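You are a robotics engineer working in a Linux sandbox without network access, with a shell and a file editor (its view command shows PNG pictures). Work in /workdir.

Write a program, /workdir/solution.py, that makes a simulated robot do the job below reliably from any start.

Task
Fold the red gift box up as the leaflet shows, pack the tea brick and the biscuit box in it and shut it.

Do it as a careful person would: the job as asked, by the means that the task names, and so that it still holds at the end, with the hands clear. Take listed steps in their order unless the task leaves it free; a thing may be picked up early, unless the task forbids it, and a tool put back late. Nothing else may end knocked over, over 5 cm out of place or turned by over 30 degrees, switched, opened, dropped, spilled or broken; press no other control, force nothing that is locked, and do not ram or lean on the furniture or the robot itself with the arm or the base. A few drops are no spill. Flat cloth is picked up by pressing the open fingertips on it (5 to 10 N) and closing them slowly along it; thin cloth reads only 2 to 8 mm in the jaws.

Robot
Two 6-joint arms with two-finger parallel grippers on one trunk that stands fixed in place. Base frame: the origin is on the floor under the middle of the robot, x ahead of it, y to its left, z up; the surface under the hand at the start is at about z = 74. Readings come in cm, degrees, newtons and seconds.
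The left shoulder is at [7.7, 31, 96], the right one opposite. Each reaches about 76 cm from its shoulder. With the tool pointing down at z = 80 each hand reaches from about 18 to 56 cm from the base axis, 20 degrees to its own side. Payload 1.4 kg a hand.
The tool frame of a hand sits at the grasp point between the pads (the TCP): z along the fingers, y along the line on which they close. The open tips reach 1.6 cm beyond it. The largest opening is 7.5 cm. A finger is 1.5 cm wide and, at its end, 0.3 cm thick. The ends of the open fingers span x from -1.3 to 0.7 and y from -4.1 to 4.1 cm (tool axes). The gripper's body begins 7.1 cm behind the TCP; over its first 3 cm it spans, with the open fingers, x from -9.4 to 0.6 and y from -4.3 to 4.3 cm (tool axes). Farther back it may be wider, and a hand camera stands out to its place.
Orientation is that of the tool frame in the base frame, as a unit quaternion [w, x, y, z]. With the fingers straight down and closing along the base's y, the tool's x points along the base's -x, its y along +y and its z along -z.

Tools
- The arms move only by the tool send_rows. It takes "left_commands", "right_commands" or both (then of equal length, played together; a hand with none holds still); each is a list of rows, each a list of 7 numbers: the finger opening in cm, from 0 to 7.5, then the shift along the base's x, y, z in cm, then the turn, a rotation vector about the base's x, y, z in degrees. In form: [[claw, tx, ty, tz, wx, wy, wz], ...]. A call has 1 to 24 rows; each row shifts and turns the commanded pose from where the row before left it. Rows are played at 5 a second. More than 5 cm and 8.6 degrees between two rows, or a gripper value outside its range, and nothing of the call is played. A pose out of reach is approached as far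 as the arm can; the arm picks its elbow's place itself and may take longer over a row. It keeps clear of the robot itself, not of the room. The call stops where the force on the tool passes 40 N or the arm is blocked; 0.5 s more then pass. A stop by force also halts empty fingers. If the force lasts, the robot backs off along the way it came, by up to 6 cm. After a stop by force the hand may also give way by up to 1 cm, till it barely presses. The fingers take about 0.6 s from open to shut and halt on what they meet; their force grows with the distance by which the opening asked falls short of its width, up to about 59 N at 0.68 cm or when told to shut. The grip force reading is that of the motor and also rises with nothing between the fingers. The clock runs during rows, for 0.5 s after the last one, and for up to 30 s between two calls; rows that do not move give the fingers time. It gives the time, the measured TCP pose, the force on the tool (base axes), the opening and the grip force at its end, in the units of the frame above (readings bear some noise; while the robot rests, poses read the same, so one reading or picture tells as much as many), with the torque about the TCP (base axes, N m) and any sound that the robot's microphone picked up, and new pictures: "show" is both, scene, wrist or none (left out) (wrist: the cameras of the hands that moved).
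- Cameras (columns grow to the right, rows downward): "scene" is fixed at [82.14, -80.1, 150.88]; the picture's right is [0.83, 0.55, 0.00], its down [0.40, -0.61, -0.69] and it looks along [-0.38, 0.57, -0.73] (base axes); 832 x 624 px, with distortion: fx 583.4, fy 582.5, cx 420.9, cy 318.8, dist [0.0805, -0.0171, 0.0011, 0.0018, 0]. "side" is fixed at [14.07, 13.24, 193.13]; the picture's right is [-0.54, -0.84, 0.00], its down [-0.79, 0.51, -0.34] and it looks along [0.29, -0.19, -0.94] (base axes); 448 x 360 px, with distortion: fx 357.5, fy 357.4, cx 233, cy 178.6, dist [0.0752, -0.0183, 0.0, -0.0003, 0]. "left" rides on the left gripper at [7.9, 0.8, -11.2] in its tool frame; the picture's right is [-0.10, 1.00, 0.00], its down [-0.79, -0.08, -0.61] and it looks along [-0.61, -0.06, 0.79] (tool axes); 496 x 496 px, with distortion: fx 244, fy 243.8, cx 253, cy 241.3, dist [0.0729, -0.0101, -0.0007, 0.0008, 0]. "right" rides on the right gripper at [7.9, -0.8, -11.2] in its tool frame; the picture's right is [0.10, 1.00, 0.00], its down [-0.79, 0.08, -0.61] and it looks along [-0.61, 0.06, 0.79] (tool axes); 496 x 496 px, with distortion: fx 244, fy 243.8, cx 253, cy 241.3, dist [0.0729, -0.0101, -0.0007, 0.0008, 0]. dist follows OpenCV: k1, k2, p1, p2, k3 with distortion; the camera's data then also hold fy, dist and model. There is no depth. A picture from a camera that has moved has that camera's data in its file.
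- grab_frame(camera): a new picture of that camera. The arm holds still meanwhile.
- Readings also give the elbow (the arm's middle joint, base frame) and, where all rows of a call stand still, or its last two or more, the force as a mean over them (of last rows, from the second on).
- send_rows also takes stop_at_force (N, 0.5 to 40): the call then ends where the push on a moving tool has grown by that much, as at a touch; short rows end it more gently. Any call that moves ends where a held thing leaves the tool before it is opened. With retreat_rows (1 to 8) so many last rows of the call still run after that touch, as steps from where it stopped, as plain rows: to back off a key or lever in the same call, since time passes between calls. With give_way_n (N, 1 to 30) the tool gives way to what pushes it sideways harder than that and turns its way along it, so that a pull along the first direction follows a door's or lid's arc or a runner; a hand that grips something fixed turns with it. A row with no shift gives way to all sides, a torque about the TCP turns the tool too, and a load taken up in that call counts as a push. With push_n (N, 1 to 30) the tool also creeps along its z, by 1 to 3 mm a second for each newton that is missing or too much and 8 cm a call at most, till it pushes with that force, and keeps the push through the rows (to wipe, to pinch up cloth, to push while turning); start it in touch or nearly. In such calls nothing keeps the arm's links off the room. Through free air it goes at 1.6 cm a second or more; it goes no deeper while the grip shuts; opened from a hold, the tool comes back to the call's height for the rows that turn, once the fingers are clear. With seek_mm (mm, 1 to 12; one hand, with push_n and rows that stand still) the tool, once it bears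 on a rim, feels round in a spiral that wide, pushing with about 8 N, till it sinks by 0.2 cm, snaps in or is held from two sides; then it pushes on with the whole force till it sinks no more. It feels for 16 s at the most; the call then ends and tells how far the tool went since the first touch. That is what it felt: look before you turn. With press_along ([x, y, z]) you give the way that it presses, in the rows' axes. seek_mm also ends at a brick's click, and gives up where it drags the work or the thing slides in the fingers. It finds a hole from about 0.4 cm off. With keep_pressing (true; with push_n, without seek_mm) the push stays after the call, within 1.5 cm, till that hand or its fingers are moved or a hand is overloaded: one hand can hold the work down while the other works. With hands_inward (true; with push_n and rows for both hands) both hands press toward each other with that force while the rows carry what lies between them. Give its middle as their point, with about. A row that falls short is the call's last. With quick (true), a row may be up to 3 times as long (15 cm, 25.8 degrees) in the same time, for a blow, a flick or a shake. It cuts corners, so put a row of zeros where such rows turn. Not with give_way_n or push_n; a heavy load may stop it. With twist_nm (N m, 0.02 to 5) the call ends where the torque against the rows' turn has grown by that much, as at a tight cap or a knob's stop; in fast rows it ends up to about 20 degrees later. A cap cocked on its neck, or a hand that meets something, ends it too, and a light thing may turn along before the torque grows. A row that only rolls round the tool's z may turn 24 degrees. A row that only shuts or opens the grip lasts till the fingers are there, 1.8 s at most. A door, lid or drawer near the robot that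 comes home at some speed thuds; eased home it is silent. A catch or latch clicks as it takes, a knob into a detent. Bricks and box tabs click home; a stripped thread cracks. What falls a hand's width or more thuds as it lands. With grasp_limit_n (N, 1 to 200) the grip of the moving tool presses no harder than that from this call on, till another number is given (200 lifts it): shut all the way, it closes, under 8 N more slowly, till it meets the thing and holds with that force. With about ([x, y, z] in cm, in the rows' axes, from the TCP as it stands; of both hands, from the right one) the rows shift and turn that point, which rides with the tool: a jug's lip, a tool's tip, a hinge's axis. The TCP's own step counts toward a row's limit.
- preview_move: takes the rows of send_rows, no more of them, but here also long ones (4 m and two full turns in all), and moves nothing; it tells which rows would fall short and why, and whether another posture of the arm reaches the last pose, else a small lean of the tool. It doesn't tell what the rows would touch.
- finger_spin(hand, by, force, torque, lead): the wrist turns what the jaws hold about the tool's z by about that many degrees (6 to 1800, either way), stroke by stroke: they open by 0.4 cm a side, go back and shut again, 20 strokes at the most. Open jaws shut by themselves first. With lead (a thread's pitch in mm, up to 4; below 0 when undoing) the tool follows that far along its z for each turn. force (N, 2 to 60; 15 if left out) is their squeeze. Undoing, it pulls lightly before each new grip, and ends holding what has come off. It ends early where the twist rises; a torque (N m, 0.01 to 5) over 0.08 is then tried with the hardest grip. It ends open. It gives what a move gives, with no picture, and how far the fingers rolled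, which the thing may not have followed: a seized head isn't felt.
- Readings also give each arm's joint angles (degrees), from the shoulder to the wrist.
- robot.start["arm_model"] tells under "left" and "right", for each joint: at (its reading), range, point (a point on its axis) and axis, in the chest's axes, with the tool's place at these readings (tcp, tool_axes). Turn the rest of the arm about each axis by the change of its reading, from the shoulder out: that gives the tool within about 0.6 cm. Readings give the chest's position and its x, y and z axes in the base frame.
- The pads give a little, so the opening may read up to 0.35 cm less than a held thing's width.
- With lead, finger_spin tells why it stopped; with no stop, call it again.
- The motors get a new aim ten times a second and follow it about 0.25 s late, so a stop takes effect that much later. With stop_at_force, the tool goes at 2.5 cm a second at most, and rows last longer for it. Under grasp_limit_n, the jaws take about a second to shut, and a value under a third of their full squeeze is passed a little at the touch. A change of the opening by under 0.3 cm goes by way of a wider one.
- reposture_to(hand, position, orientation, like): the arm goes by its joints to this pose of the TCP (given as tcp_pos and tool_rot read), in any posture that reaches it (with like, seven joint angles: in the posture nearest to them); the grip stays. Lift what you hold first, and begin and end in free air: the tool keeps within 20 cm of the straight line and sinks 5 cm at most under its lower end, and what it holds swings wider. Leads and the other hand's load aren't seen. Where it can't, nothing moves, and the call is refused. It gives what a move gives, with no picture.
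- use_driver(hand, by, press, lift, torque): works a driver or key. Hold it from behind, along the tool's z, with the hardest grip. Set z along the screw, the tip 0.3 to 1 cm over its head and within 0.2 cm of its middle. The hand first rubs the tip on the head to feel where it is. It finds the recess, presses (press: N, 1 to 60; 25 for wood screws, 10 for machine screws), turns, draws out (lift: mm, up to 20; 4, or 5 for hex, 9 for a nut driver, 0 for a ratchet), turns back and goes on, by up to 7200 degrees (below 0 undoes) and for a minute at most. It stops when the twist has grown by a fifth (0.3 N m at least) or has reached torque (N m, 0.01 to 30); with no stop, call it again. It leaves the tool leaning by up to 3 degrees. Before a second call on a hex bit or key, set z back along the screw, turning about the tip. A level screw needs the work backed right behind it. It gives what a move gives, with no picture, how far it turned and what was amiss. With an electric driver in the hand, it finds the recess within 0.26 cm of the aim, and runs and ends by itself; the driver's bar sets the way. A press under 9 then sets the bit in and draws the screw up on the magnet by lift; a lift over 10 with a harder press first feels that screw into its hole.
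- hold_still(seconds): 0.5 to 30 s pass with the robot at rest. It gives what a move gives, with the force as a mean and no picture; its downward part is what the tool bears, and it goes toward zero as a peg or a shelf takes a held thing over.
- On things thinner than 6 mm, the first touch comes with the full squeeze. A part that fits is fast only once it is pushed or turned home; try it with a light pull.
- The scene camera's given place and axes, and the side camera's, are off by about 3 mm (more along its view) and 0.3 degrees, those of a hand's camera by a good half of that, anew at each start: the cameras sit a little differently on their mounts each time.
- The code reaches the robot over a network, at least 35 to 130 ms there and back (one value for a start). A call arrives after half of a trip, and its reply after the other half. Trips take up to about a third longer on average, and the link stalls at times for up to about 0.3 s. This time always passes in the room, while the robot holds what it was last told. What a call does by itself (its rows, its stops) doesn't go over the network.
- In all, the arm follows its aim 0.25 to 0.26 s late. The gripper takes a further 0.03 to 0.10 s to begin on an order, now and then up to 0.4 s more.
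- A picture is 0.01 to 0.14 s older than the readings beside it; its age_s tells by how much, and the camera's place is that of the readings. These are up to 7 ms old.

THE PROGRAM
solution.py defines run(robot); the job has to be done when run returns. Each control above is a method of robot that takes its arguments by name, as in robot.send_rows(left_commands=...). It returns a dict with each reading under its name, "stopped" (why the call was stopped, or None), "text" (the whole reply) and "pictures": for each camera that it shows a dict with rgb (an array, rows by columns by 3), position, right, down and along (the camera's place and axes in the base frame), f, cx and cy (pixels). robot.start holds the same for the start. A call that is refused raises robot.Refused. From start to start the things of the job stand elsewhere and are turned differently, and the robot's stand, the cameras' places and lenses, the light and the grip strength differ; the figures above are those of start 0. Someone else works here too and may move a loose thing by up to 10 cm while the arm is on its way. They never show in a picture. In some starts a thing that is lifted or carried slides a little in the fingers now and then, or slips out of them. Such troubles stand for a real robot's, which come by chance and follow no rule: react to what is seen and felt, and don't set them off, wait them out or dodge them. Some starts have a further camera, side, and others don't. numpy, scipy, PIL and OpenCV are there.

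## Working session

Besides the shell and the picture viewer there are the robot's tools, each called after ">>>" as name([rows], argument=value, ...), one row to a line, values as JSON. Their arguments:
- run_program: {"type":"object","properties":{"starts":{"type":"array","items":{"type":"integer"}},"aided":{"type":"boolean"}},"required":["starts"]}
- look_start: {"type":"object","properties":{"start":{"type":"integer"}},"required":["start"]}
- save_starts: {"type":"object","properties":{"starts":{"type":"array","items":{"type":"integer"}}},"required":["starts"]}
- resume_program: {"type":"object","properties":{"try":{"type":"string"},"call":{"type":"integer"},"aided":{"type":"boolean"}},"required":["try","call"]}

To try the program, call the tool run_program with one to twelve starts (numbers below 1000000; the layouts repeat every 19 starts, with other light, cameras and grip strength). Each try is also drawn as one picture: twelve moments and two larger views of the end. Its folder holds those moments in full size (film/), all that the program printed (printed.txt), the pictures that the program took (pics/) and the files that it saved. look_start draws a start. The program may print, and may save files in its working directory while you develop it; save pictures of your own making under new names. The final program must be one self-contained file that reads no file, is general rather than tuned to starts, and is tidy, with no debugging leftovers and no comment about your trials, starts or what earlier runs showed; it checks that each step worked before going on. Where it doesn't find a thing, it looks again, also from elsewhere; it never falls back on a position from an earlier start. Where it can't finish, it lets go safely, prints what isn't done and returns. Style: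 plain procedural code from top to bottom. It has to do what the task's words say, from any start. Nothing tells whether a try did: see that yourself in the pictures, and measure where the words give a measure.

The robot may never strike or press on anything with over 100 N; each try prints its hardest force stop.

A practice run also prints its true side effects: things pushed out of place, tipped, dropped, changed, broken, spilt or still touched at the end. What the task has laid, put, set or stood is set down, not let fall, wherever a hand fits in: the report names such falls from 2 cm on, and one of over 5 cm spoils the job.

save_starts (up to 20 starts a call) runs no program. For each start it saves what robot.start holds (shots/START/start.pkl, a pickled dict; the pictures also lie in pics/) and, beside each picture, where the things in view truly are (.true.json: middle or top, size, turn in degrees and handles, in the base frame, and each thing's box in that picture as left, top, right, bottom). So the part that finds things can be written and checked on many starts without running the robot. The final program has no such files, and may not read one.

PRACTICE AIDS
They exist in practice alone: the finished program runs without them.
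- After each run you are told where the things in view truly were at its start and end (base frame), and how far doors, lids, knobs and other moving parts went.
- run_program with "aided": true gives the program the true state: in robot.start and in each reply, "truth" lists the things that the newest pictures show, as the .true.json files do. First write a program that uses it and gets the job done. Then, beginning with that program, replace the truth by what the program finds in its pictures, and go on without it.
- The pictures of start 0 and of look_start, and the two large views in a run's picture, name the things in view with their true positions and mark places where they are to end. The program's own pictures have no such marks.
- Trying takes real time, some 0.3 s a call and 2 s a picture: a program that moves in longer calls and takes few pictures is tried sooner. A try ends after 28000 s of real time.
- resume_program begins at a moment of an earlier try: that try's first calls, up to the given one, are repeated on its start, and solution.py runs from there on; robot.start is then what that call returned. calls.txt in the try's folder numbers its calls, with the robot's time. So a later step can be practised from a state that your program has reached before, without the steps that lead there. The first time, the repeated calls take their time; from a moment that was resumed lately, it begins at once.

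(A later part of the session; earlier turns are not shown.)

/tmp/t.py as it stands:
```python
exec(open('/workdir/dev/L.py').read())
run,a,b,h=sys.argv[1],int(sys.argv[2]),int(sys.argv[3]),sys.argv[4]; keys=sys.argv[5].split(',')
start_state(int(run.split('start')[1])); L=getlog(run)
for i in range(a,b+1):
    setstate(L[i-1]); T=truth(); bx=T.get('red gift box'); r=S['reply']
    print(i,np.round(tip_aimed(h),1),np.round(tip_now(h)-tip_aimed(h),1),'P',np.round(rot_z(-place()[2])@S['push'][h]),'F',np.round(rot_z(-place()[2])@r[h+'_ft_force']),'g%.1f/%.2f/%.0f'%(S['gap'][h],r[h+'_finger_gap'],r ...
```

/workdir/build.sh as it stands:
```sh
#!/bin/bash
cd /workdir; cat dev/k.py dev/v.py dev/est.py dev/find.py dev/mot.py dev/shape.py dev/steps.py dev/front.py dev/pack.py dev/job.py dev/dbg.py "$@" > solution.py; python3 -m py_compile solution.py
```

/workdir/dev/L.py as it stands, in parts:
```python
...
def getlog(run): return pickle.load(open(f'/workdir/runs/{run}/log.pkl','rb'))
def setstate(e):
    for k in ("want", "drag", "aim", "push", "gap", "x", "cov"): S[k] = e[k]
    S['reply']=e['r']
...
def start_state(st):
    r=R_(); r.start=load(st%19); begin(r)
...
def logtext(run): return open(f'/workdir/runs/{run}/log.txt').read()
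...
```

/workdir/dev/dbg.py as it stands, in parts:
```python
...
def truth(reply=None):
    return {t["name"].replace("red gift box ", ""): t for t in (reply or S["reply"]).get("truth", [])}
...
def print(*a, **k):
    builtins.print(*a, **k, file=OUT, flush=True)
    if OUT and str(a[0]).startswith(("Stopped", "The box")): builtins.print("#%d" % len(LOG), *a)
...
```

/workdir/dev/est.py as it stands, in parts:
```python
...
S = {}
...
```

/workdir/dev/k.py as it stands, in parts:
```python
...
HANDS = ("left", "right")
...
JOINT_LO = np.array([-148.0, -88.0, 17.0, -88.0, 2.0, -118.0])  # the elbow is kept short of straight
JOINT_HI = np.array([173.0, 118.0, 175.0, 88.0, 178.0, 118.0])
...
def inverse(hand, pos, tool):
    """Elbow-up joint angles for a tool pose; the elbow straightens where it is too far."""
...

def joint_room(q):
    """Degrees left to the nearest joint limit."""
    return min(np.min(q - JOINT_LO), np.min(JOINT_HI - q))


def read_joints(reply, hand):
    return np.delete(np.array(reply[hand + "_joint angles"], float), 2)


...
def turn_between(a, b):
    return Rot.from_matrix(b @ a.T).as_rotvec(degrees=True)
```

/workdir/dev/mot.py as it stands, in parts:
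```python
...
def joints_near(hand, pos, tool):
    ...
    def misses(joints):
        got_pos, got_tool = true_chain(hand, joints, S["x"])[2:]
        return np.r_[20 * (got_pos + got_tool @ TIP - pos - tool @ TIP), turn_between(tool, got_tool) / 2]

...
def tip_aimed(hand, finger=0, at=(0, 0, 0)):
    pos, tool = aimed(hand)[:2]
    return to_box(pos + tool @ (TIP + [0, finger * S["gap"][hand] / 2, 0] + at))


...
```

>>> resume_program(try="066_start78", call=185, aided=true)

```text
start 78: the program ran to its end; ended at 380 s after 4 calls; force stops 0; side effects: none; picture: runs/067_start78/film.png
truly, at the start (base frame, cm): red gift box middle [28.6, -1.9, 74.1], turned -98.0 degrees; tea brick middle [54.2, 25.2, 75.0], turned 13.0 degrees; red gift box inside top [29.0, -1.9, 74.3], turned -98.0 degrees; biscuit box middle [41.6, -28.9, 74.9], turned -167.0 degrees; red gift box left outer wall middle [30.5, 11.1, 74.1], turned to -0.0 degrees (shut 90.0, open 0.0); red gift box left wall top middle [31.0, 14.6, 74.1], turned to 0.0 degrees (shut 90.0, open 0.0); red gift box left back ear middle [39.3, 8.8, 74.1], turned to 0.0 degrees (shut 90.0, open 0.0); red gift box left inner wall middle [31.5, 18.1, 74.1], turned to 0.0 degrees (shut 90.0, open 0.0); red gift box left front ear middle [21.4, 11.4, 74.1], turned to -0.0 degrees (shut 90.0, open 0.0); red gift box back wall middle [37.7, -3.2, 74.1], turned to -0.0 degrees (shut 90.0, open 0.0); red gift box front wall middle [19.6, -0.6, 74.1], turned to 0.0 degrees (shut 90.0, open 0.0); red gift box left lid wing middle [48.2, 6.5, 74.1], turned to 0.0 degrees (shut 90.0, open 0.0); red gift box lid middle [46.6, -4.5, 74.1], turned to -0.0 degrees (shut 90.0, open 0.0);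 red gift box right outer wall middle [26.8, -14.8, 74.1], turned to -0.0 degrees (shut 90.0, open 0.0); red gift box right back ear middle [35.8, -15.2, 74.1], turned to 0.0 degrees (shut 90.0, open 0.0); red gift box right front ear middle [18.0, -12.6, 74.1], turned to -0.0 degrees (shut 90.0, open 0.0)
truly, at the end (base frame, cm): red gift box middle [39.1, 10.4, 74.1], turned -94.0 degrees; tea brick middle [45.9, 47.9, 75.0], turned 0.0 degrees; red gift box inside top [39.5, 10.3, 74.3], turned -94.0 degrees; biscuit box middle [45.6, -42.1, 74.9], turned -179.0 degrees; red gift box left outer wall middle [39.9, 23.4, 74.2], turned to 0.0 degrees (shut 90.0, open 0.0); red gift box left front ear middle [35.8, 20.1, 77.7], turned to 89.3 degrees (shut 90.0, open 0.0); red gift box right front ear middle [34.6, 1.2, 77.7], turned to 91.2 degrees (shut 90.0, open 0.0); red gift box left wall top middle [40.1, 27.0, 74.2], turned to 4.5 degrees (shut 90.0, open 0.0); red gift box right outer wall middle [38.3, -2.7, 74.2], turned to 0.1 degrees (shut 90.0, open 0.0); red gift box front wall middle [32.6, 10.8, 77.3], turned to 78.6 degrees (shut 90.0, open 0.0); red gift box left back ear middle [48.7, 20.1, 76.7], turned to 72.5 degrees (shut 90.0, open 0.0); red gift box left inner wall middle [40.3, 30.4, 75.1], turned to 11.1 degrees (shut 90.0, open 0.0); red gift box right back ear middle [47.5, 0.4, 76.8], turned to 92.1 degrees (shut 90.0, open 0.0); red gift box right wall top middle [38.1, -6.3, 74.2], turned to 5.3 degrees (shut 90.0, open 0.0); red gift box back wall middle [48.2, 9.8, 74.2], turned to 0.0 degrees (shut 90.0, open 0.0); red gift box right inner wall middle [37.8, -9.7, 75.1], turned to 11.1 degrees (shut 90.0, open 0.0)
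truly, parts that move: red gift box left outer wall turns from 90 (shut) to 0 (open) degrees: -0 at the start, -0.1 to 2.4 on the way, 0 at the end; red gift box left wall top turns from 90 (shut) to 0 (open) degrees: 0 at the start, 0 to 17.5 on the way, 4.5 at the end; red gift box left back ear turns from 90 (shut) to 0 (open) degrees: 0 at the start, -0.1 to 172 on the way, 72.5 at the end; red gift box left inner wall turns from 90 (shut) to 0 (open) degrees: 0 at the start, 0 to 30.9 on the way, 11.1 at the end; red gift box left front ear turns from 90 (shut) to 0 (open) degrees: -0 at the start, -28.4 to 152.6 on the way, 89.3 at the end; red gift box back wall turns from 90 (shut) to 0 (open) degrees: -0 at the start, -0.8 to 2.8 on the way, 0 at the end; red gift box front wall turns from 90 (shut) to 0 (open) degrees: 0 at the start, 0 to 147.2 on the way, 78.6 at the end; red gift box left lid wing turns from 90 (shut) to 0 (open) degrees: 0 at the start, 0 to 0.3 on the way, 0.3 at the end
TROUBLE #189 stopped in row 4 (left hand): the arm was blocked (hand on something outside); the commanded pose is now the measured one
```

```bash
cd /workdir; cut -c1-200 runs/067_start78/log.txt; ls runs/067_start78/pics runs/067_start78/film | head -40
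```

```text
DIVERGED 374.3 373.6
 #185 l [9.3 9.2 2.9] [-0.4  0.  -0.5] [0. 0. 0.] F [ 5. -0. -0.] g4.00 RFe=91 LBe=88 F=88 Rt=5 RBe=92 Ri=11 LFe=90
 #186 l [9.3 9.2 3. ] [ 2.6 -0.5  0.2] [0. 0. 0.] F [ 8. -0.  3.] g1.01 RFe=91 LBe=88 F=88 Rt=5 RBe=92 Ri=11 Lt=4
 #187 l [9.3 9.2 3. ] [ 0.1  0.  -0.4] [0. 0. 0.] F [ 2. -0.  0.] g0.00 LBe=78 RFe=91 F=88 Rt=5 RBe=92 LFe=90 Lt=4 Li=11
 #188 l [9.3 9.2 3. ] [ 0.1  0.  -0.4] [0. 0. 0.] F [ 3. -0. -0.] g0.00 LBe=78 RFe=91 F=88 Rt=5 RBe=92 LFe=90 Lt=4 Li=11
TROUBLE stopped in row 4 (left hand): the arm was blocked (hand on something outside); the commanded pose is now the measured one
runs/067_start78/film:
00_0s.png
01_28s.png
02_52s.png
03_69s.png
04_92s.png
05_115s.png
06_146s.png
07_185s.png
08_232s.png
09_285s.png
10_374s.png
11_380s.png

runs/067_start78/pics:
225_left.json
225_left.png
225_scene.json
225_scene.png
226_left.json
226_left.png
226_scene.json
226_scene.png
228_left.json
228_left.png
228_scene.json
228_scene.png
```

```bash
cd /workdir; python3 - <<'E'
exec(open('/workdir/dev/L.py').read())
start_state(78); L=getlog('067_start78')
for i in range(185,len(L)+1):
    setstate(L[i-1]); r=S['reply']
    print(i,r['time_s'],read_joints(r,'left'),np.round(inverse('left',*S['aim']['left']),1),r['left_ft_force'],r['left_torque'],r['left_finger_gap'],[k for k in r if 'reach' in k or 'slow' in k or 'note' in k],r['stopped'])
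# all calls in all recent runs with big joint error and little push
import glob
print()
for d in sorted(glob.glob('runs/06[356]_start*')):
    run=d.split('/')[1]; L=getlog(run); out=[]
    for i,l in enumerate(L):
        for h in HANDS:
            c=inverse(h,*l['aim'][h])
            if c[2]<36 and not l['r']['stopped']:
                e=read_joints(l['r'],h)-c
                out.append('%d%s q3=%.0f q4=%.0f e=%.1f'%(i+1,h[0],c[2],c[3],np.abs(e).max()))
    big=[o for o in out if float(o.split('e=')[1])>2.5]
    print(run,len(out),big[:8])
E
```

```text
185 374.3 [13.3 76.8 26.5 85.8 89.5  8.1] [13.4 77.7 26.  86.  89.8  8. ] [0.3, -0.9, 1.4] [-0.03, 0.03, 0.0] 3.99 [] None
186 374.9 [13.3 77.4 24.  82.2 89.6  8.1] [13.4 77.8 26.  86.2 89.9  8. ] [7.7, -1.0, 3.0] [0.0, 0.01, -0.02] 1.01 [] None
187 376.3 [13.3 78.7 24.2 86.8 89.7  8.1] [13.4 77.7 26.  86.  89.8  8. ] [2.0, -0.4, 0.1] [0.0, 0.02, -0.05] 0.0 [] None
188 377.9 [13.3 78.7 24.2 86.8 89.7  8.1] [13.4 77.7 26.  86.  89.8  8. ] [2.9, -0.4, -0.1] [0.01, 0.0, -0.05] 0.0 [] None
189 379.8 [14.7 41.5 87.5 37.7 92.7  9.4] [14.7 41.5 87.5 37.7 92.6  9.4] [-5.3, 1.7, 0.8] [-0.01, -0.04, 0.0] 0.0 [] stopped in row 4 (left hand): the arm was blocked (hand on something outside); the commanded pose is now the measured one

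063_start48 0 []
063_start49 0 []
063_start50 0 []
063_start51 2 []
063_start52 0 []
063_start53 0 []
063_start54 3 []
063_start55 3 []
063_start56 2 []
063_start57 0 []
063_start58 0 []
063_start59 0 []
065_start60 2 []
065_start61 2 []
065_start62 0 []
065_start63 2 ['130r q3=29 q4=65 e=3.0']
065_start64 0 []
065_start65 0 []
065_start66 0 []
065_start67 0 []
065_start68 2 []
065_start69 0 []
065_start75 0 []
065_start76 2 []
066_start62 0 []
066_start67 2 []
066_start77 2 []
066_start78 13 ['186l q3=26 q4=86 e=3.1', '209l q3=27 q4=86 e=2.9']
066_start83 2 []
066_start84 0 []
066_start85 1 []
066_start86 4 []
066_start87 0 []
066_start88 2 []
066_start89 2 []
066_start90 1 []
```

```bash
cd /workdir; python3 - <<'E'
import sys; sys.path.insert(0,'dev')
from PIL import Image
ims=[Image.open('runs/067_start78/pics/%s.png'%n) for n in ('225_left','226_left','228_left')]
W=Image.new('RGB',(1200,400))
for i,m in enumerate(ims): W.paste(m.resize((400,400)),(400*i,0))
W.save('/tmp/o.png')
E
```

```text
(no output)
```

View /tmp/o.png

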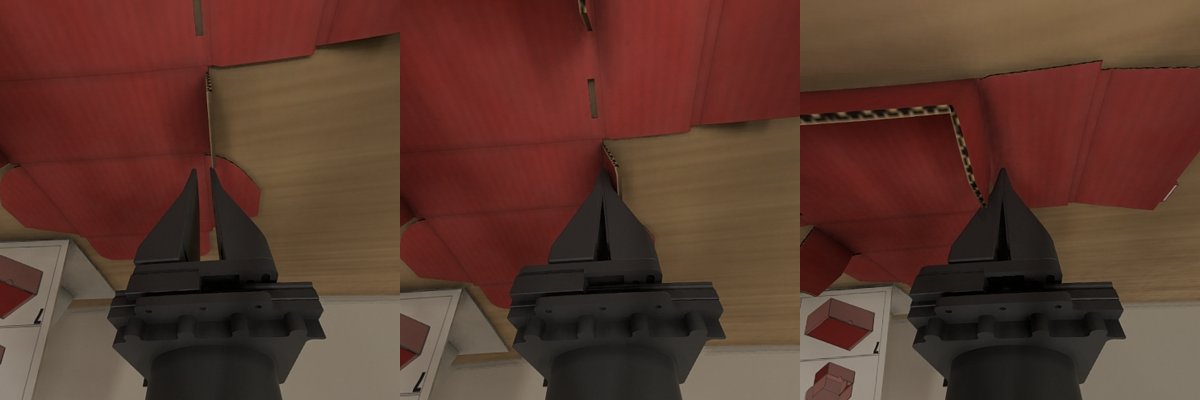

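```bash
cd /workdir; python3 - <<'E'
exec(open('/workdir/dev/L.py').read())
start_state(78)
import glob,collections
rows=[]
for d in sorted(glob.glob('runs/06[356]_start*')):
    run=d.split('/')[1]; L=getlog(run); marks=[(int(m.group(2)),m.group(1)) for m in re.finditer(r'== (.*) #(\d+) t=',logtext(run))]
    for i,l in enumerate(L):
        for h in HANDS:
            c=inverse(h,*l['aim'][h])
            if i and np.allclose(l['aim'][h][0],L[i-1]['aim'][h][0]) and l['gap'][h]==L[i-1]['gap'][h]: continue
            if (c[2]<45 or c[3]>76) and not l['r']['stopped']:
                e=read_joints(l['r'],h)-c
                step=([m for n,m in marks if n<=i] or ['start'])[-1]
                rows.append((step,h,run[-2:],i+1,c[2],c[3],np.abs(e).max(),np.linalg.norm(l['push'][h])))
g=collections.defaultdict(list)
for r in rows: g[r[0],r[1]].append(r)
for k,v in g.items():
    v.sort(key=lambda r:r[4])
    print(k,len(v),'runs',len({r[2] for r in v}),' '.join('%s#%d(%.0f,%.0f e%.1f)'%r[2:7] for r in v[:6]))
print(S['robot'].start['arm_model']['left'] if False else [ (j['range']) for j in S['robot'].start['arm_model']['left']['joints']] if 'joints' in S['robot'].start['arm_model']['left'] else '')
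E
```

```text
('crease_back_ear right', 'right') 24 runs 24 77#101(19,68 e1.1) 51#99(27,64 e2.3) 63#129(29,65 e1.9) 61#100(32,63 e0.9) 76#107(34,61 e1.5) 89#112(35,60 e1.9)
('loosen_front left', 'left') 95 runs 33 78#128(34,85 e0.7) 78#123(34,85 e1.8) 78#129(34,85 e0.5) 78#124(34,85 e1.7) 55#114(35,86 e0.8) 54#129(36,86 e1.1)
('crease_back_wall left', 'left') 124 runs 33 78#185(26,86 e1.0) 78#186(26,86 e3.1) 78#209(27,86 e2.9) 78#208(27,86 e1.3) 78#196(29,86 e0.6) 78#197(29,86 e1.6)
('crease_wing left', 'left') 42 runs 16 61#341(70,84 e2.0) 59#286(74,83 e1.2) 61#347(78,86 e1.3) 61#345(78,86 e1.5) 66#310(79,79 e0.9) 85#365(79,79 e1.9)
('crease_tuck right', 'right') 2 runs 2 63#355(42,71 e3.4) 48#369(42,68 e0.9)
('shut_lid left', 'left') 46 runs 30 57#344(43,86 e0.8) 54#355(43,86 e0.7) 84#341(43,86 e1.6) 85#407(44,86 e5.6) 52#324(44,86 e2.4) 87#356(44,86 e3.7)
('start', 'left') 3 runs 3 89#13(41,50 e1.2) 51#13(41,49 e0.7) 61#2(67,76 e0.6)
('crease_back_ear left', 'right') 8 runs 5 77#93(37,62 e2.0) 51#91(40,60 e1.6) 77#84(41,57 e2.1) 63#121(42,62 e1.3) 51#82(43,56 e0.6) 61#92(43,60 e1.5)
('pry inner', 'left') 2 runs 2 76#34(42,63 e2.7) 57#34(43,63 e1.3)
('pry inner', 'right') 2 runs 2 63#36(39,57 e1.0) 77#34(45,40 e1.4)
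('shut_lid left', 'right') 3 runs 3 89#361(43,52 e1.2) 66#360(44,51 e1.2) 63#377(44,54 e1.2)
```

```bash
cd /workdir; python3 - <<'E'
def sub(f,a,b):
    t=open(f).read(); assert t.count(a)==1,(f,a,t.count(a)); open(f,'w').write(t.replace(a,b))
sub('dev/k.py','''def joint_room(q):
    """Degrees left to the nearest joint limit."""
    return min(np.min(q - JOINT_LO), np.min(JOINT_HI - q))
''','''def wrist_room(q):
    """Degrees left to the wrist's limit, less a margin that grows as the elbow straightens."""
    return JOINT_HI[3] - q[3] - 0.35 * max(55 - q[2], 0)


def joint_room(q):
    """Degrees left to the nearest joint limit."""
    return min(np.min(q - JOINT_LO), np.min(JOINT_HI - q), wrist_room(q))
''')
sub('dev/mot.py','''turn_between(tool, got_tool) / 2]''','''turn_between(tool, got_tool) / 2,
                     min(wrist_room(joints) - 2, 0)]''')
E
sed -n '/== bend_side/,$p' runs/066_start86/log.txt | grep -v shares | cut -c1-190 | head -120
```

```text
== bend_side right #220 t=445
 #229 r [-1.3 -7.9  8.9] [-0.2  0.6 -0. ] [ 0.  4. -5.] F [-0. -2.  4.] g0.00 Ri=38 Rt=19 LFe=90 RFe=97 F=83 Ro=91 LBe=91 RBe=96 B=46 Lt=4 Li=15
 #230 r [-1.2 -6.4  9. ] [-0.3 -0.4 -0.3] [ 0.  1. -3.] F [-1. -4.  3.] g0.00 Ri=39 Rt=21 LFe=90 RFe=111 F=82 Ro=93 LBe=91 RBe=98 B=46 Lt=4 Li=15
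   doubt right outer 50.0 0.0 -7.4 -62.2 -163.5 -291.3 Ri=20 Rt=9 Li=15 LFe=90 Ro=50 Lt=4 RFe=91 LBe=91 RBe=93 
#234 look 0.79 [38.3  9.9 -0.7] ([38.7, 9.7], -1.0, 0) F 88/? B 47/? LFe 93/90 LBe 92/91 Lt 3/4 Li 19/15 RFe 87/91 RBe 94/93 Ro 50/50 Rt 13/9 Ri 15/20
== roll right #234 t=473
   pinch back ear 22.0 B=46 Ri=20 Rt=9 
 #238 l [5.1 9.4 4.5] [-0.2  0.1 -0.3] [-2. -0. -3.] F [ 3. -1.  3.] g0.22 B=60 Ri=20 Rt=9
 #239 l [4.  9.4 4.1] [-0.2  0.1 -0.2] [-1. -0. -3.] F [ 4. -0.  3.] g0.22 B=75 Ri=20 Rt=9
 #240 l [3.1 9.4 3.6] [-0.1  0.  -0.3] [ 1. -0. -3.] F [-2.  1.  7.] g0.22 B=89 Ri=20 Rt=9
#241 look 0.53 [38.   9.8 -0.3] ([38.4, 9.6], -1.0, 0) F 88/82 B 89/90 LFe 93/90 LBe 92/90 Lt 3/4 Li 19/15 RFe 87/? RBe 94/? Ro 50/? Rt 13/9 Ri 15/20
 #244 r [-0.4 -8.   3.5] [0.1 0.2 0. ] [-0.  1. -2.] F [-2. -3.  3.] g3.94 Ri=69 Rt=70 Ro=90 B=90
 #246 r [-0.6 -8.3  1.7] [ 0.2  0.2 -0.1] [ 0.  1. -2.] F [-0.  1.  2.] g3.19 Ri=79 Ro=90 Rt=79 B=90
 #249 r [-0.4 -9.5  1.4] [-0.1  0.3 -0. ] [ 0.  0. -2.] F [-1.  0. -0.] g0.87 Ro=90 Ri=111 Rt=69 B=90
 #250 r [-0.4 -9.5  1.4] [-0.3  0.2 -0.3] [  0.   0. -13.] F [ 0.  2. 12.] g0.87 Ro=90 Ri=111 Rt=70 B=90
 #251 r [-0.3 -9.7  1.4] [-0.2  0.1 -0.6] [ 0.  0. -3.] F [ 0. -1.  1.] g1.29 Ro=90 Ri=108 Rt=69 B=90
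 #252 r [-0.4 -9.5  1.4] [-0.3 -0.  -0.8] [  0.   0. -13.] F [ 2.  1. 11.] g0.88 Ro=90 Ri=111 Rt=69 B=90
 #253 r [-0.4 -9.5  1.4] [-0.2  0.1 -0.6] [ 0.  0. -3.] F [ 1. -1.  1.] g1.29 Ro=90 Ri=110 Rt=68 B=90
 #256 r [-0.3 -9.3  7.1] [-0.2 -0.2 -0.1] [ 0.  0. -4.] F [0. 1. 9.] g0.00 Ri=71 Rt=47 Ro=50 B=90
 #257 r [-0.4 -9.3  7.1] [-0.3 -0.2 -0.4] [  0.   0. -14.] F [-1. -0. 16.] g0.00 Ri=72 Rt=47 Ro=50 B=90
 #260 r [-0.4 -9.   7.1] [-0.2 -0.4 -0.2] [ 0.  0. -4.] F [0. 1. 6.] g0.00 Ri=72 Rt=48 Ro=49 B=90
 #261 r [-0.4 -9.   7.1] [-0.4 -0.2 -0.5] [  0.   0. -14.] F [-1. -1. 18.] g0.00 Ri=72 Rt=48 Ro=51 B=90
 #264 r [-0.4 -9.5  7.1] [-0.6 -0.3 -0.3] [ 0.  0. -4.] F [-3. -2.  6.] g0.00 Ri=73 Rt=48 Ro=46 B=90
 #265 r [-0.4 -9.5  7.1] [-0.7 -0.4 -0.6] [  0.   0. -14.] F [-1.  0. 19.] g0.00 Ri=73 Rt=48 Ro=46 B=90
right side wall: the right wall's tabs did not click
#272 look 0.52 [37.8  9.9 -1.3] ([38.1, 9.7], -1.0, 0) F 88/? B 89/? LFe 93/90 LBe 92/90 Lt 3/4 Li 19/15 RFe 87/89 RBe 94/89 Ro 79/51 Rt 89/43 Ri 90/64
#272 look 0.56 [37.8  9.9 -1.3] ([38.1, 9.7], -1.0, 0) F 88/? B 89/? LFe 94/90 LBe 92/90 Lt 3/4 Li 19/15 RFe 87/89 RBe 94/89 Ro 43/51 Rt 60/43 Ri 60/64
== roll right #272 t=536
   pinch back ear 20.0 B=44 Rt=43 Ri=64 Ro=51 
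 #276 l [3.2 9.4 3.6] [-0.1 -0.1 -0.1] [ 1. -0. -5.] F [-0. -1.  4.] g0.20 B=45 Rt=43 Ri=64 Ro=51
#277 look 0.40 [37.7  9.7 -1.6] ([38.0, 9.5], -2.0, 0) F 88/85 B 89/45 LFe 94/90 LBe 92/90 Lt 3/4 Li 19/15 RFe 87/? RBe 94/? Ro 42/51 Rt 60/43 Ri 60/64
#277 look 0.03 [45.2  7.9 38.8] ([38.0, 9.5], -2.0, 0) F 88/85 B 91/45 LFe 94/90 LBe 92/90 Lt 3/4 Li 19/15 RFe 87/? RBe 94/? Ro 43/51 Rt 60/43 Ri 60/64
 #280 r [-0.4 -8.   3.5] [0.5 0.7 1.9] [-0.  1. -2.] F [-2. -5. 10.] g4.00 Rt=46 Ri=70 Ro=92 B=44
 #282 r [-0.6 -8.3  1.7] [0.9 1.2 3.4] [ 0.  1. -2.] F [-7. -4. 20.] g3.93 Rt=42 Ri=78 Ro=92 B=44
 #284 r [-0.4 -9.5  1.4] [0.9 2.1 3.8] [ 0.  0. -2.] F [-6. -4. 18.] g3.43 Rt=29 Ri=91 Ro=92 B=43
 #286 r [-0.4 -9.5  1.4] [1.1 1.  2.3] [0. 0. 3.] F [-1.  1.  1.] g0.91 Ri=111 Rt=69 Ro=90 B=43
 #287 r [-0.4 -9.5  1.4] [0.9 0.9 1.9] [  0.   0. -13.] F [-2.  0. 20.] g0.91 Ri=111 Rt=69 Ro=90 B=43
 #288 r [-0.2 -9.7  1.4] [ 0.2 -0.1 -0.1] [ 0.  0. -3.] F [-1. -1.  1.] g1.28 Ro=90 Ri=109 Rt=71 B=43
 #289 r [-0.4 -9.5  1.4] [ 0.  -0.2 -0.9] [  0.   0. -13.] F [ 1. -0. 10.] g0.91 Ro=90 Ri=108 Rt=72 B=43
 #290 r [-0.6 -9.4  1.4] [ 0.2 -0.2 -0.8] [ 0.  0. -3.] F [ 1.  2. -1.] g1.36 Ro=90 Ri=108 Rt=72 B=43
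 #293 r [-0.4 -9.3  7.1] [-0.9 -1.4 -1.4] [ 0.  0. -4.] F [ 1. -1.  1.] g0.00 Rt=72 Ri=108 Ro=90 B=43
 #294 r [-0.4 -9.3  7.1] [-3.  -3.6 -4.8] [  0.   0. -14.] F [ 1. -0.  1.] g0.00 Ro=90 Ri=108 Rt=72 B=43
   ! heard click, click
 #297 r [-0.4 -9.   7.1] [-0.  -0.2 -0.1] [ 0.  0. -4.] F [1. 2. 8.] g0.00 Rt=81 Ri=99 Ro=90 B=43
 #298 r [-0.4 -9.   7.1] [-0.  -0.3 -0.4] [  0.   0. -14.] F [-2.  1. 20.] g0.00 Rt=86 Ri=95 Ro=90 B=43
#305 look 0.60 [37.9 10.3 -1.6] ([38.3, 10.2], -2.0, 0) F 88/84 B 87/43 LFe 94/90 LBe 92/? Lt 3/4 Li 19/15 RFe 87/90 RBe 94/117 Ro 90/90 Rt 90/85 Ri 90/96
== roll left #305 t=593
 #310 l [-1.2 11.3  7.3] [-0.4 -0.7 -0.4] [-0. -4. -5.] F [2. 2. 4.] g7.48 Lt=25 Lo=92 Li=38 B=43
 #312 l [-0.4  8.   3.5] [-0.3  0.  -0.4] [ 0. -1. -2.] F [-2.  2.  4.] g3.80 Li=101 Lo=91 Lt=44 B=36
 #314 l [-0.5  8.3  1.7] [-0.1  0.1 -0.2] [-0. -1. -2.] F [-0.  2.  4.] g3.16 Li=116 Lo=89 Lt=42 B=35
 #316 l [-0.4  9.5  1.4] [-0.2 -0.  -0.2] [ 0.  0. -2.] F [ 1. -1.  1.] g0.88 Lo=90 Li=122 Lt=58 B=35
 #317 l [-0.4  9.5  1.4] [-0.4 -0.  -0.4] [  0.   0. -13.] F [ 1. -1. 10.] g0.88 Lo=90 Li=120 Lt=59 B=34
 #318 l [-0.4  9.5  1.4] [-0.4 -0.2 -0.3] [ 0.  0. -3.] F [ 2. -1.  1.] g1.32 Lo=90 Li=119 Lt=57 B=34
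 #319 l [-0.4  9.5  1.4] [-0.5 -0.1 -0.5] [  0.   0. -13.] F [ 2. -2.  8.] g0.87 Lo=90 Li=120 Lt=59 B=34
 #320 l [-0.4  9.6  1.4] [-0.4 -0.1 -0.3] [ 0.  0. -3.] F [-0. -1.  1.] g1.25 Lo=90 Li=119 Lt=58 B=34
 #323 l [-0.4  9.3  7.1] [-0.6  0.1  0. ] [ 0.  0. -4.] F [-3.  1. 10.] g0.01 Li=83 Lt=36 Lo=51 B=34
 #324 l [-0.4  9.3  7.1] [-0.7 -0.  -0.3] [  0.   0. -14.] F [-4. -0. 22.] g0.01 Li=83 Lt=36 Lo=54 B=34
 #327 l [-0.4  9.   7.1] [-0.5  0.1  0.1] [ 0.  0. -4.] F [-2.  0. 10.] g0.01 Li=83 Lt=36 Lo=51 B=34
 #328 l [-0.4  9.   7.1] [-0.7 -0.1 -0.1] [  0.   0. -14.] F [-4. -0. 21.] g0.01 Li=83 Lt=36 Lo=52 B=34
 #331 l [-0.4  9.5  7.1] [-0.6  0.1 -0.1] [ 0.  0. -4.] F [-2. -1. 11.] g0.01 Li=84 Lt=37 Lo=48 B=34
 #332 l [-0.4  9.5  7.1] [-0.8  0.  -0.3] [  0.   0. -14.] F [-4.  0. 23.] g0.01 Li=84 Lt=37 Lo=48 B=34
left side wall: the left wall's tabs did not click
#339 look 0.53 [38.  10.4 -1.3] ([38.4, 10.1], -1.0, 0) F 88/? B 86/? LFe 94/91 LBe 92/92 Lo 88/51 Lt 90/32 Li 90/70 RFe 86/90 RBe 94/113 Ro 89/90 Rt 90/85 Ri 90/95
#339 look 0.65 [38.  10.3 -1.3] ([38.4, 10.1], -1.0, 0) F 88/? B 87/? LFe 94/91 LBe 92/92 Lo 52/51 Lt 49/32 Li 56/70 RFe 86/90 RBe 94/113 Ro 89/90 Rt 90/85 Ri 90/95
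== roll left #339 t=650
left side wall: stopped in row 4 (left hand): the force on the tool passed its limit at 40 N (the readings are from after the stop); the commanded pose is now the measured one
#352 look 0.54 [38.2 10.1 -1.6] ([38.5, 9.9], -2.0, 0) F 88/? B 86/? LFe 94/91 LBe 92/91 Lo 94/51 Lt 90/26 Li 90/70 RFe 82/90 RBe 94/112 Ro 89/90 Rt 90/84 Ri 90/96
#352 look 0.68 [38.2 10.1 -1.7] ([38.5, 9.9], -2.0, 0) F 88/? B 86/? LFe 94/91 LBe 92/91 Lo 51/51 Lt 46/26 Li 50/70 RFe 81/90 RBe 94/112 Ro 89/90 Rt 90/84 Ri 90/96
== roll left #352 t=674
 #359 l [-0.4  8.   3.5] [-1.  -0.1 -1.2] [ 0. -1. -2.] F [-2.  2.  2.] g3.98 Li=104 Lo=90 Lt=45 B=33
 #361 l [-0.5  8.3  1.7] [-1.1  0.1 -1. ] [ 0. -1. -2.] F [-1.  1.  7.] g3.17 Lo=89 Li=113 Lt=46 B=33
 #363 l [-0.4  9.5  1.4] [-0.9 -0.2 -0.7] [ 0.  0. -2.] F [ 0. -1.  2.] g0.89 Lo=90 Li=121 Lt=58 B=33
 #364 l [-0.4  9.5  1.4] [-1.1 -0.2 -0.9] [  0.   0. -13.] F [ 1. -0. 14.] g0.89 Lo=90 Li=120 Lt=59 B=33
 #365 l [-0.4  9.7  1.4] [-1.   0.  -0.8] [ 0.  0. -3.] F [-3.  2.  6.] g1.29 Lo=90 Li=120 Lt=60 B=33
 #366 l [-0.4  9.5  1.4] [-1.1  0.  -1. ] [  0.   0. -13.] F [-2.  2. 18.] g0.93 Lo=90 Li=119 Lt=61 B=33
 #367 l [-0.4  9.5  1.4] [-0.9  0.2 -0.8] [ 0.  0. -3.] F [-3.  2. 11.] g1.25 Lo=90 Li=119 Lt=61 B=33
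 #370 l [-0.4  9.3  7.1] [-0.2 -1.  -0.3] [ 0.  0. -4.] F [-4. -0. 13.] g0.00 Li=81 Lt=36 Lo=69 B=33
 #371 l [-0.4  9.3  7.1] [-0.4 -2.8 -1.4] [  0.   0. -14.] F [ 0. -6. 12.] g0.00 Li=82 Lt=36 Lo=88 B=33
 #374 l [-0.4  9.   7.1] [-0.9 -0.8 -0.1] [ 0.  0. -4.] F [-4.  0. 17.] g0.00 Li=87 Lt=31 Lo=59 B=31
 #375 l [-0.4  9.   7.1] [-1.3 -0.9 -0.7] [  0.   0. -14.] F [-5. -0. 26.] g0.00 Li=90 Lt=28 Lo=60 B=31
 #378 l [-0.4  9.5  7.1] [-0.6 -1.  -0. ] [ 0.  0. -4.] F [-3.  0. 17.] g0.00 Li=85 Lt=35 Lo=53 B=31
 #379 l [-0.4  9.5  7.1] [-1.  -1.  -0.5] [  0.   0. -14.] F [-4. -1. 24.] g0.00 Li=88 Lt=32 Lo=53 B=31
left side wall: the left wall's tabs did not click
#386 look 0.17 [38.1  9.8 -1.5] ([36.4, 12.2], -1.0, 30) F 87/90 B 86/? LFe 94/89 LBe 92/92 Lo 94/44 Lt 90/32 Li 90/70 RFe 80/90 RBe 94/111 Ro 89/90 Rt 90/84 Ri 90/96
#386 look 0.22 [38.2 12.8 -1.5] ([36.4, 12.2], -1.0, 30) F 87/90 B 87/? LFe 94/89 LBe 92/92 Lo 90/44 Lt 90/32 Li 90/70 RFe 80/90 RBe 94/111 Ro 89/90 Rt 90/84 Ri 90/96
#386 look 0.21 [38.1  9.8 -1.4] ([36.4, 12.2], -1.0, 30) F 87/90 B 86/? LFe 94/89 LBe 92/92 Lo 43/44 Lt 20/32 Li 20/70 RFe 80/90 RBe 94/111 Ro 89/90 Rt 90/84 Ri 90/96
#386 look 0.13 [42.2 11.3 26.2] ([36.4, 12.2], -1.0, 30) F 87/90 B 87/? LFe 94/89 LBe 92/92 Lo 48/44 Lt 19/32 Li 18/70 RFe 81/90 RBe 94/111 Ro 89/90 Rt 90/84 Ri 90/96
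Stopped: the left side wall does not stay rolled in. Not done: rolling the side walls, packing the goods, shutting the lid.
```

View /workdir/runs/066_start86/film.png

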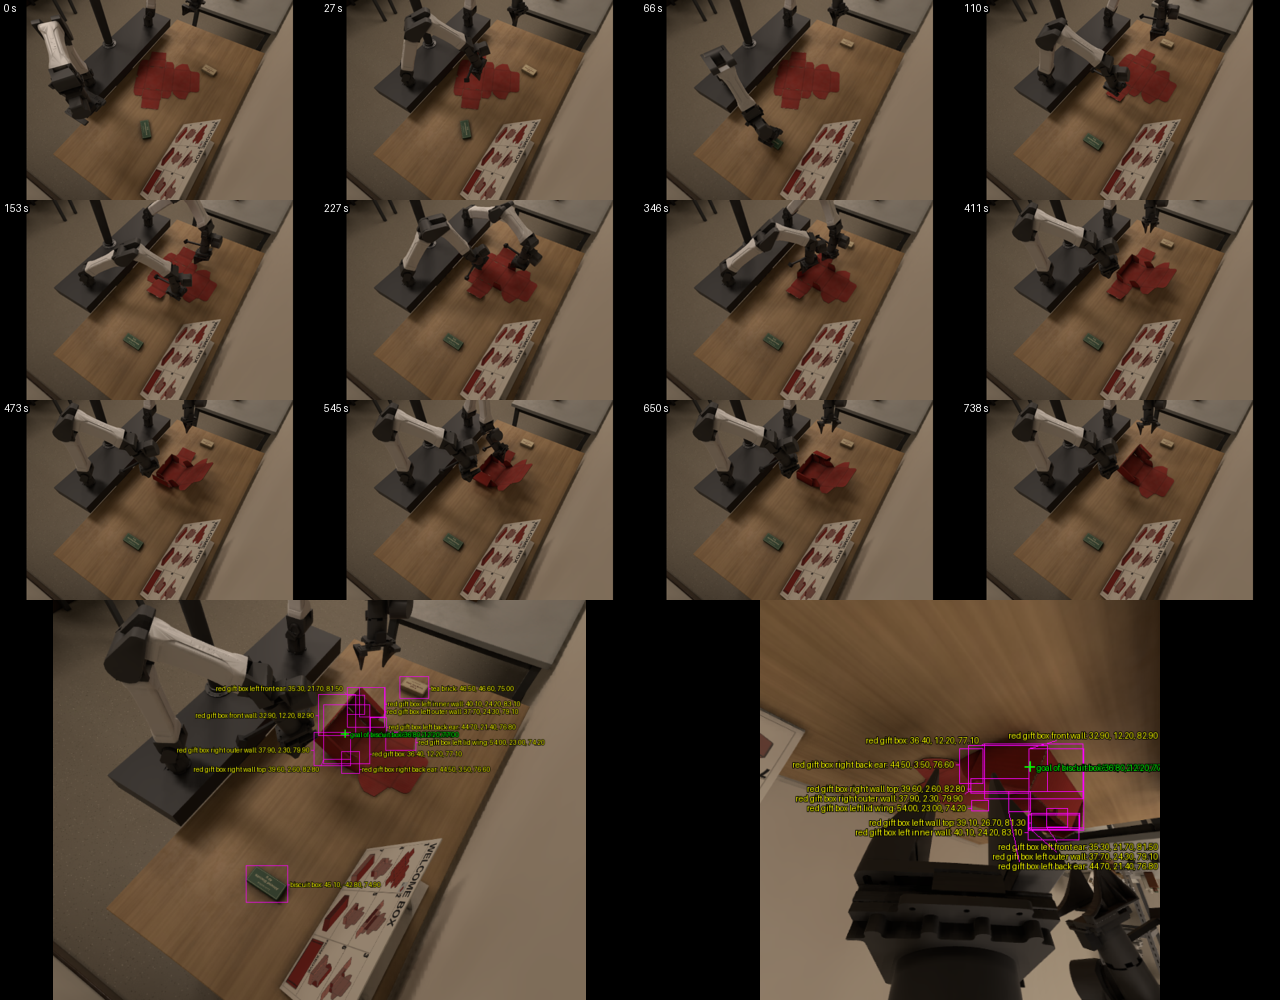

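```bash
cd /workdir; cat > /tmp/w3.py <<'E'
exec(open('/workdir/dev/L.py').read())
import glob
for d in sorted(glob.glob(sys.argv[1])):
    run=d.split('/')[1]; L=getlog(run); start_state(int(run.split('start')[1]))
    marks=[(int(m.group(2)),m.group(1)) for m in re.finditer(r'== (.*) #(\d+) t=',logtext(run))]+[(len(L),'')]
    for (n,m),(n2,_) in zip(marks,marks[1:]):
        if not m.startswith('roll'): continue
        h=m.split()[1]; out=[]; on=False
        for i in range(n,n2):
            setstate(L[i]); T=truth(); g=lambda k:T.get(h+k,{'now':np.nan})['now']
            if abs(S['gap'][h]-0.8)<1e-6 : on=True
            if not on: continue
            z=tip_aimed(h)[2]; c='*'*S['reply'].get('heard','').count('click')
            out.append('%s%.0f%s'%('^' if z>6 else '',g(' wall top'),c)+('!' if g(' outer wall')<80 else ''))
            if len(out)>11: break
        print(run[4:],h[0],' '.join(out))
E
python3 /tmp/w3.py 'runs/06[56]_start*'; python3 /tmp/t.py 066_start86 246 256 right B,Ro,Rt,Ri,RBe,RFe,F
```

```text
start60 r 71 71 81** ^81 ^81 ^81 ^86 ^86 86 86 86 86
start60 l 81 81 81 ^81 ^81 ^82 ^88 ^88 ^88 ^88 ^88
start61 r 69 77 77 78 78 ^78 ^78 ^81** ^81 ^81 81 81
start61 l 70 70 69 79 79 ^79 ^79 ^80** ^86 ^85 ^85 ^85
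start62 r 71 71 82** ^83 ^83 ^83 ^83 ^83 83 83 83 83
start62 l 70 70 70 71 77 ^78 ^78 ^82** ^94 ^93 ^93 ^93
start63 r 71 71 69 81** 81 ^81 ^81 ^81 ^81 ^81 81 81
start63 l 71 81** 81 ^81 ^81 ^81 ^86 ^86 ^86 ^86 ^86
start64 r 77 77 82** ^83 ^83 ^83 ^86 ^86 86 86 86 86
start64 l 72 73 80** ^80 ^80 ^80 ^86 ^86 ^86 ^86 ^86
start65 r 75 75 81** ^81 ^81 ^81 ^86 ^86 86 86 86 86
start65 l 70 70 69 73 77 ^78 ^78 ^82** ^88 ^87 ^86 ^86
start66 r 71 77 81** ^81 ^81 ^81 ^81 ^82 82 82 82 82
start66 l 72 72 80 81** 81 ^81 ^81 ^81 ^81 ^82 ^82 ^82
start68 r 78 78 83** ^83 ^83 ^83 ^85 ^85 85 85 85 85
start68 l 82 82 82 ^82 ^82 ^82 ^89 ^89 ^89 ^89 ^89
start69 r 79 80 82** ^82 ^82 ^82 ^82 ^82 82 83 83 83
start69 l 70 71 69 78 78 ^78 ^78 ^80** ^87 ^87 ^87 ^87
start75 r 77 77 82** ^82 ^82 ^82 ^92 ^92 92 93 93 93
start75 l 72 72 80 80** 81 ^81 ^81 ^81 ^86 ^86 ^86 ^86
start76 r 70 78 80** ^81 ^81 ^81 ^83 ^83 83 83 83 83
start76 l 70 80** 80 ^80 ^80 ^81 ^91 ^91 ^91 ^91 ^91
start62 r 78 78 81** ^82 ^82 ^82 ^90 ^90 90 91 91 91
start62 l 71 71 78 79 79 ^79 ^80 ^81** ^90 ^90 ^90 ^90
start67 r 74 75 82** ^82 ^82 ^82 ^82 ^82 82 82 82 82
start67 l 81 81 81 ^81 ^81 ^82 ^86 ^86 ^86 ^86 ^86
start77 r 76 76 81** ^81 ^81 ^84 ^90 ^91 91 91 91 91
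start77 l 73 73 80** ^80 ^80 ^81 ^88 ^88 ^88 ^88 ^88
start83 r 70 70 81** ^81 ^81 ^82 ^87 ^87 87 88 88 88
start83 l 81 81 81 ^81 ^81 ^81 ^86 ^86 ^86 ^86 ^86
start84 r 71 80** 82 ^82 ^82 ^82 ^82 ^82 82 82 82 82
start84 l 73 73 79 80** 80 ^81 ^81 ^86 ^94 ^93 ^93 ^93
start85 r 73 73 82** ^82 ^82 ^82 ^82 ^82 82 82 82 82
start85 l 70 74 81** ^81 ^81 ^81 ^81 ^81 ^81 ^81 ^81
start86 r 69 70 69 69 68 ^44! ^43! ^47! ^47! ^44! ^43! ^48!
start86 r 29 48 69 69 71 72 72 ^72 ^72 ^72 ^72 ^72
start86 l 58 59 57 59 58 ^33! ^34! ^36! ^36! ^33! ^33! ^36!
start86 l 
start86 l 58 59 60 61 61 ^35 ^37! ^36! ^36 ^36! ^37! ^31!
start87 r 70 70 69 80** 80 ^80 ^80 ^80 ^86 ^86 86 86
start87 l 70 70 69 77 77 ^77 ^77 ^81** ^82 ^82 ^82 ^82
start88 r 70 70 69 77 80** ^80 ^80 ^80 ^81 ^81 81 81
start88 l 73 74 81** ^81 ^81 ^81 ^94 ^93 ^93 ^93 ^93
start89 r 72 72 81** ^82 ^82 ^82 ^90 ^90 90 90 90 90
start89 l 81 81 81 ^81 ^81 ^82 ^92 ^92 ^92 ^92 ^92
start90 r 70 70 69 76 78 ^79 ^79 ^81** ^81 ^81 81 81
start90 l 70 72 79 80 80 ^80 ^80 ^82** ^94 ^93 ^93 ^93
246 [-0.6 -8.3  1.7] [ 0.2  0.2 -0.1] P [ 0.  1. -2.] F [-0.  1.  2.] g3.2/3.19/1 B=90 F=84 RBe=93 RFe=90 Ri=79 Ro=90 Rt=79 (38.4, 9.8, 74.1, -1.0, 0)
247 [-0.4 -9.5  1.4] [ 0.   0.8 -0. ] P [ 0.  0. -2.] F [-1. -1.  1.] g1.9/1.92/1 B=90 F=84 RBe=90 RFe=90 Ri=93 Ro=89 Rt=77 (38.5, 9.8, 74.2, -1.0, 0)
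248 [-0.4 -9.5  1.4] [-0.   0.6  0. ] P [ 0.  0. -2.] F [ 1.  2. -1.] g1.9/1.92/2 B=90 F=84 RBe=90 RFe=90 Ri=94 Ro=89 Rt=77 (38.4, 9.8, 74.1, -1.0, 0)
249 [-0.4 -9.5  1.4] [-0.1  0.3 -0. ] P [ 0.  0. -2.] F [-1.  0. -0.] g0.8/0.87/18 B=90 F=84 RBe=90 RFe=90 Ri=111 Ro=90 Rt=69 (38.4, 9.8, 74.1, -1.0, 0)
250 [-0.4 -9.5  1.4] [-0.3  0.2 -0.3] P [  0.   0. -13.] F [ 0.  2. 12.] g0.8/0.87/18 B=90 F=84 RBe=90 RFe=90 Ri=111 Ro=90 Rt=70 (38.4, 9.8, 74.1, -1.0, 0)
251 [-0.3 -9.7  1.4] [-0.2  0.1 -0.6] P [ 0.  0. -3.] F [ 0. -1.  1.] g1.3/1.29/0 B=90 F=84 RBe=90 RFe=90 Ri=108 Ro=90 Rt=69 (38.4, 9.8, 74.1, -1.0, 0)
252 [-0.4 -9.5  1.4] [-0.3 -0.  -0.8] P [  0.   0. -13.] F [ 2.  1. 11.] g0.8/0.88/29 B=90 F=84 RBe=90 RFe=90 Ri=111 Ro=90 Rt=69 (38.4, 9.8, 74.1, -1.0, 0)
253 [-0.4 -9.5  1.4] [-0.2  0.1 -0.6] P [ 0.  0. -3.] F [ 1. -1.  1.] g1.3/1.29/0 B=90 F=84 RBe=90 RFe=90 Ri=110 Ro=90 Rt=68 (38.4, 9.8, 74.1, -1.0, 0)
254 [-0.5 -9.4  8.3] [-0.3 -0.1 -0.3] P [0. 0. 0.] F [-1. -0. -1.] g3.0/2.96/0 B=90 RBe=89 RFe=88 Ri=65 Ro=58 Rt=44 (38.4, 9.7, 74.1, -1.0, 0)
255 [-0.4 -9.3  8. ] [0.1 0.1 0.2] P [0. 0. 0.] F [-2. -1.  0.] g0.0/0.00/34 B=90 RBe=89 RFe=88 Ri=65 Ro=52 Rt=43 (38.4, 9.7, 74.1, -1.0, 0)
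256 [-0.3 -9.3  7.1] [-0.2 -0.2 -0.1] P [ 0.  0. -4.] F [0. 1. 9.] g0.0/0.00/33 B=90 RBe=89 RFe=90 Ri=71 Ro=50 Rt=47 (38.3, 9.7, 74.1, -1.0, 0)
```

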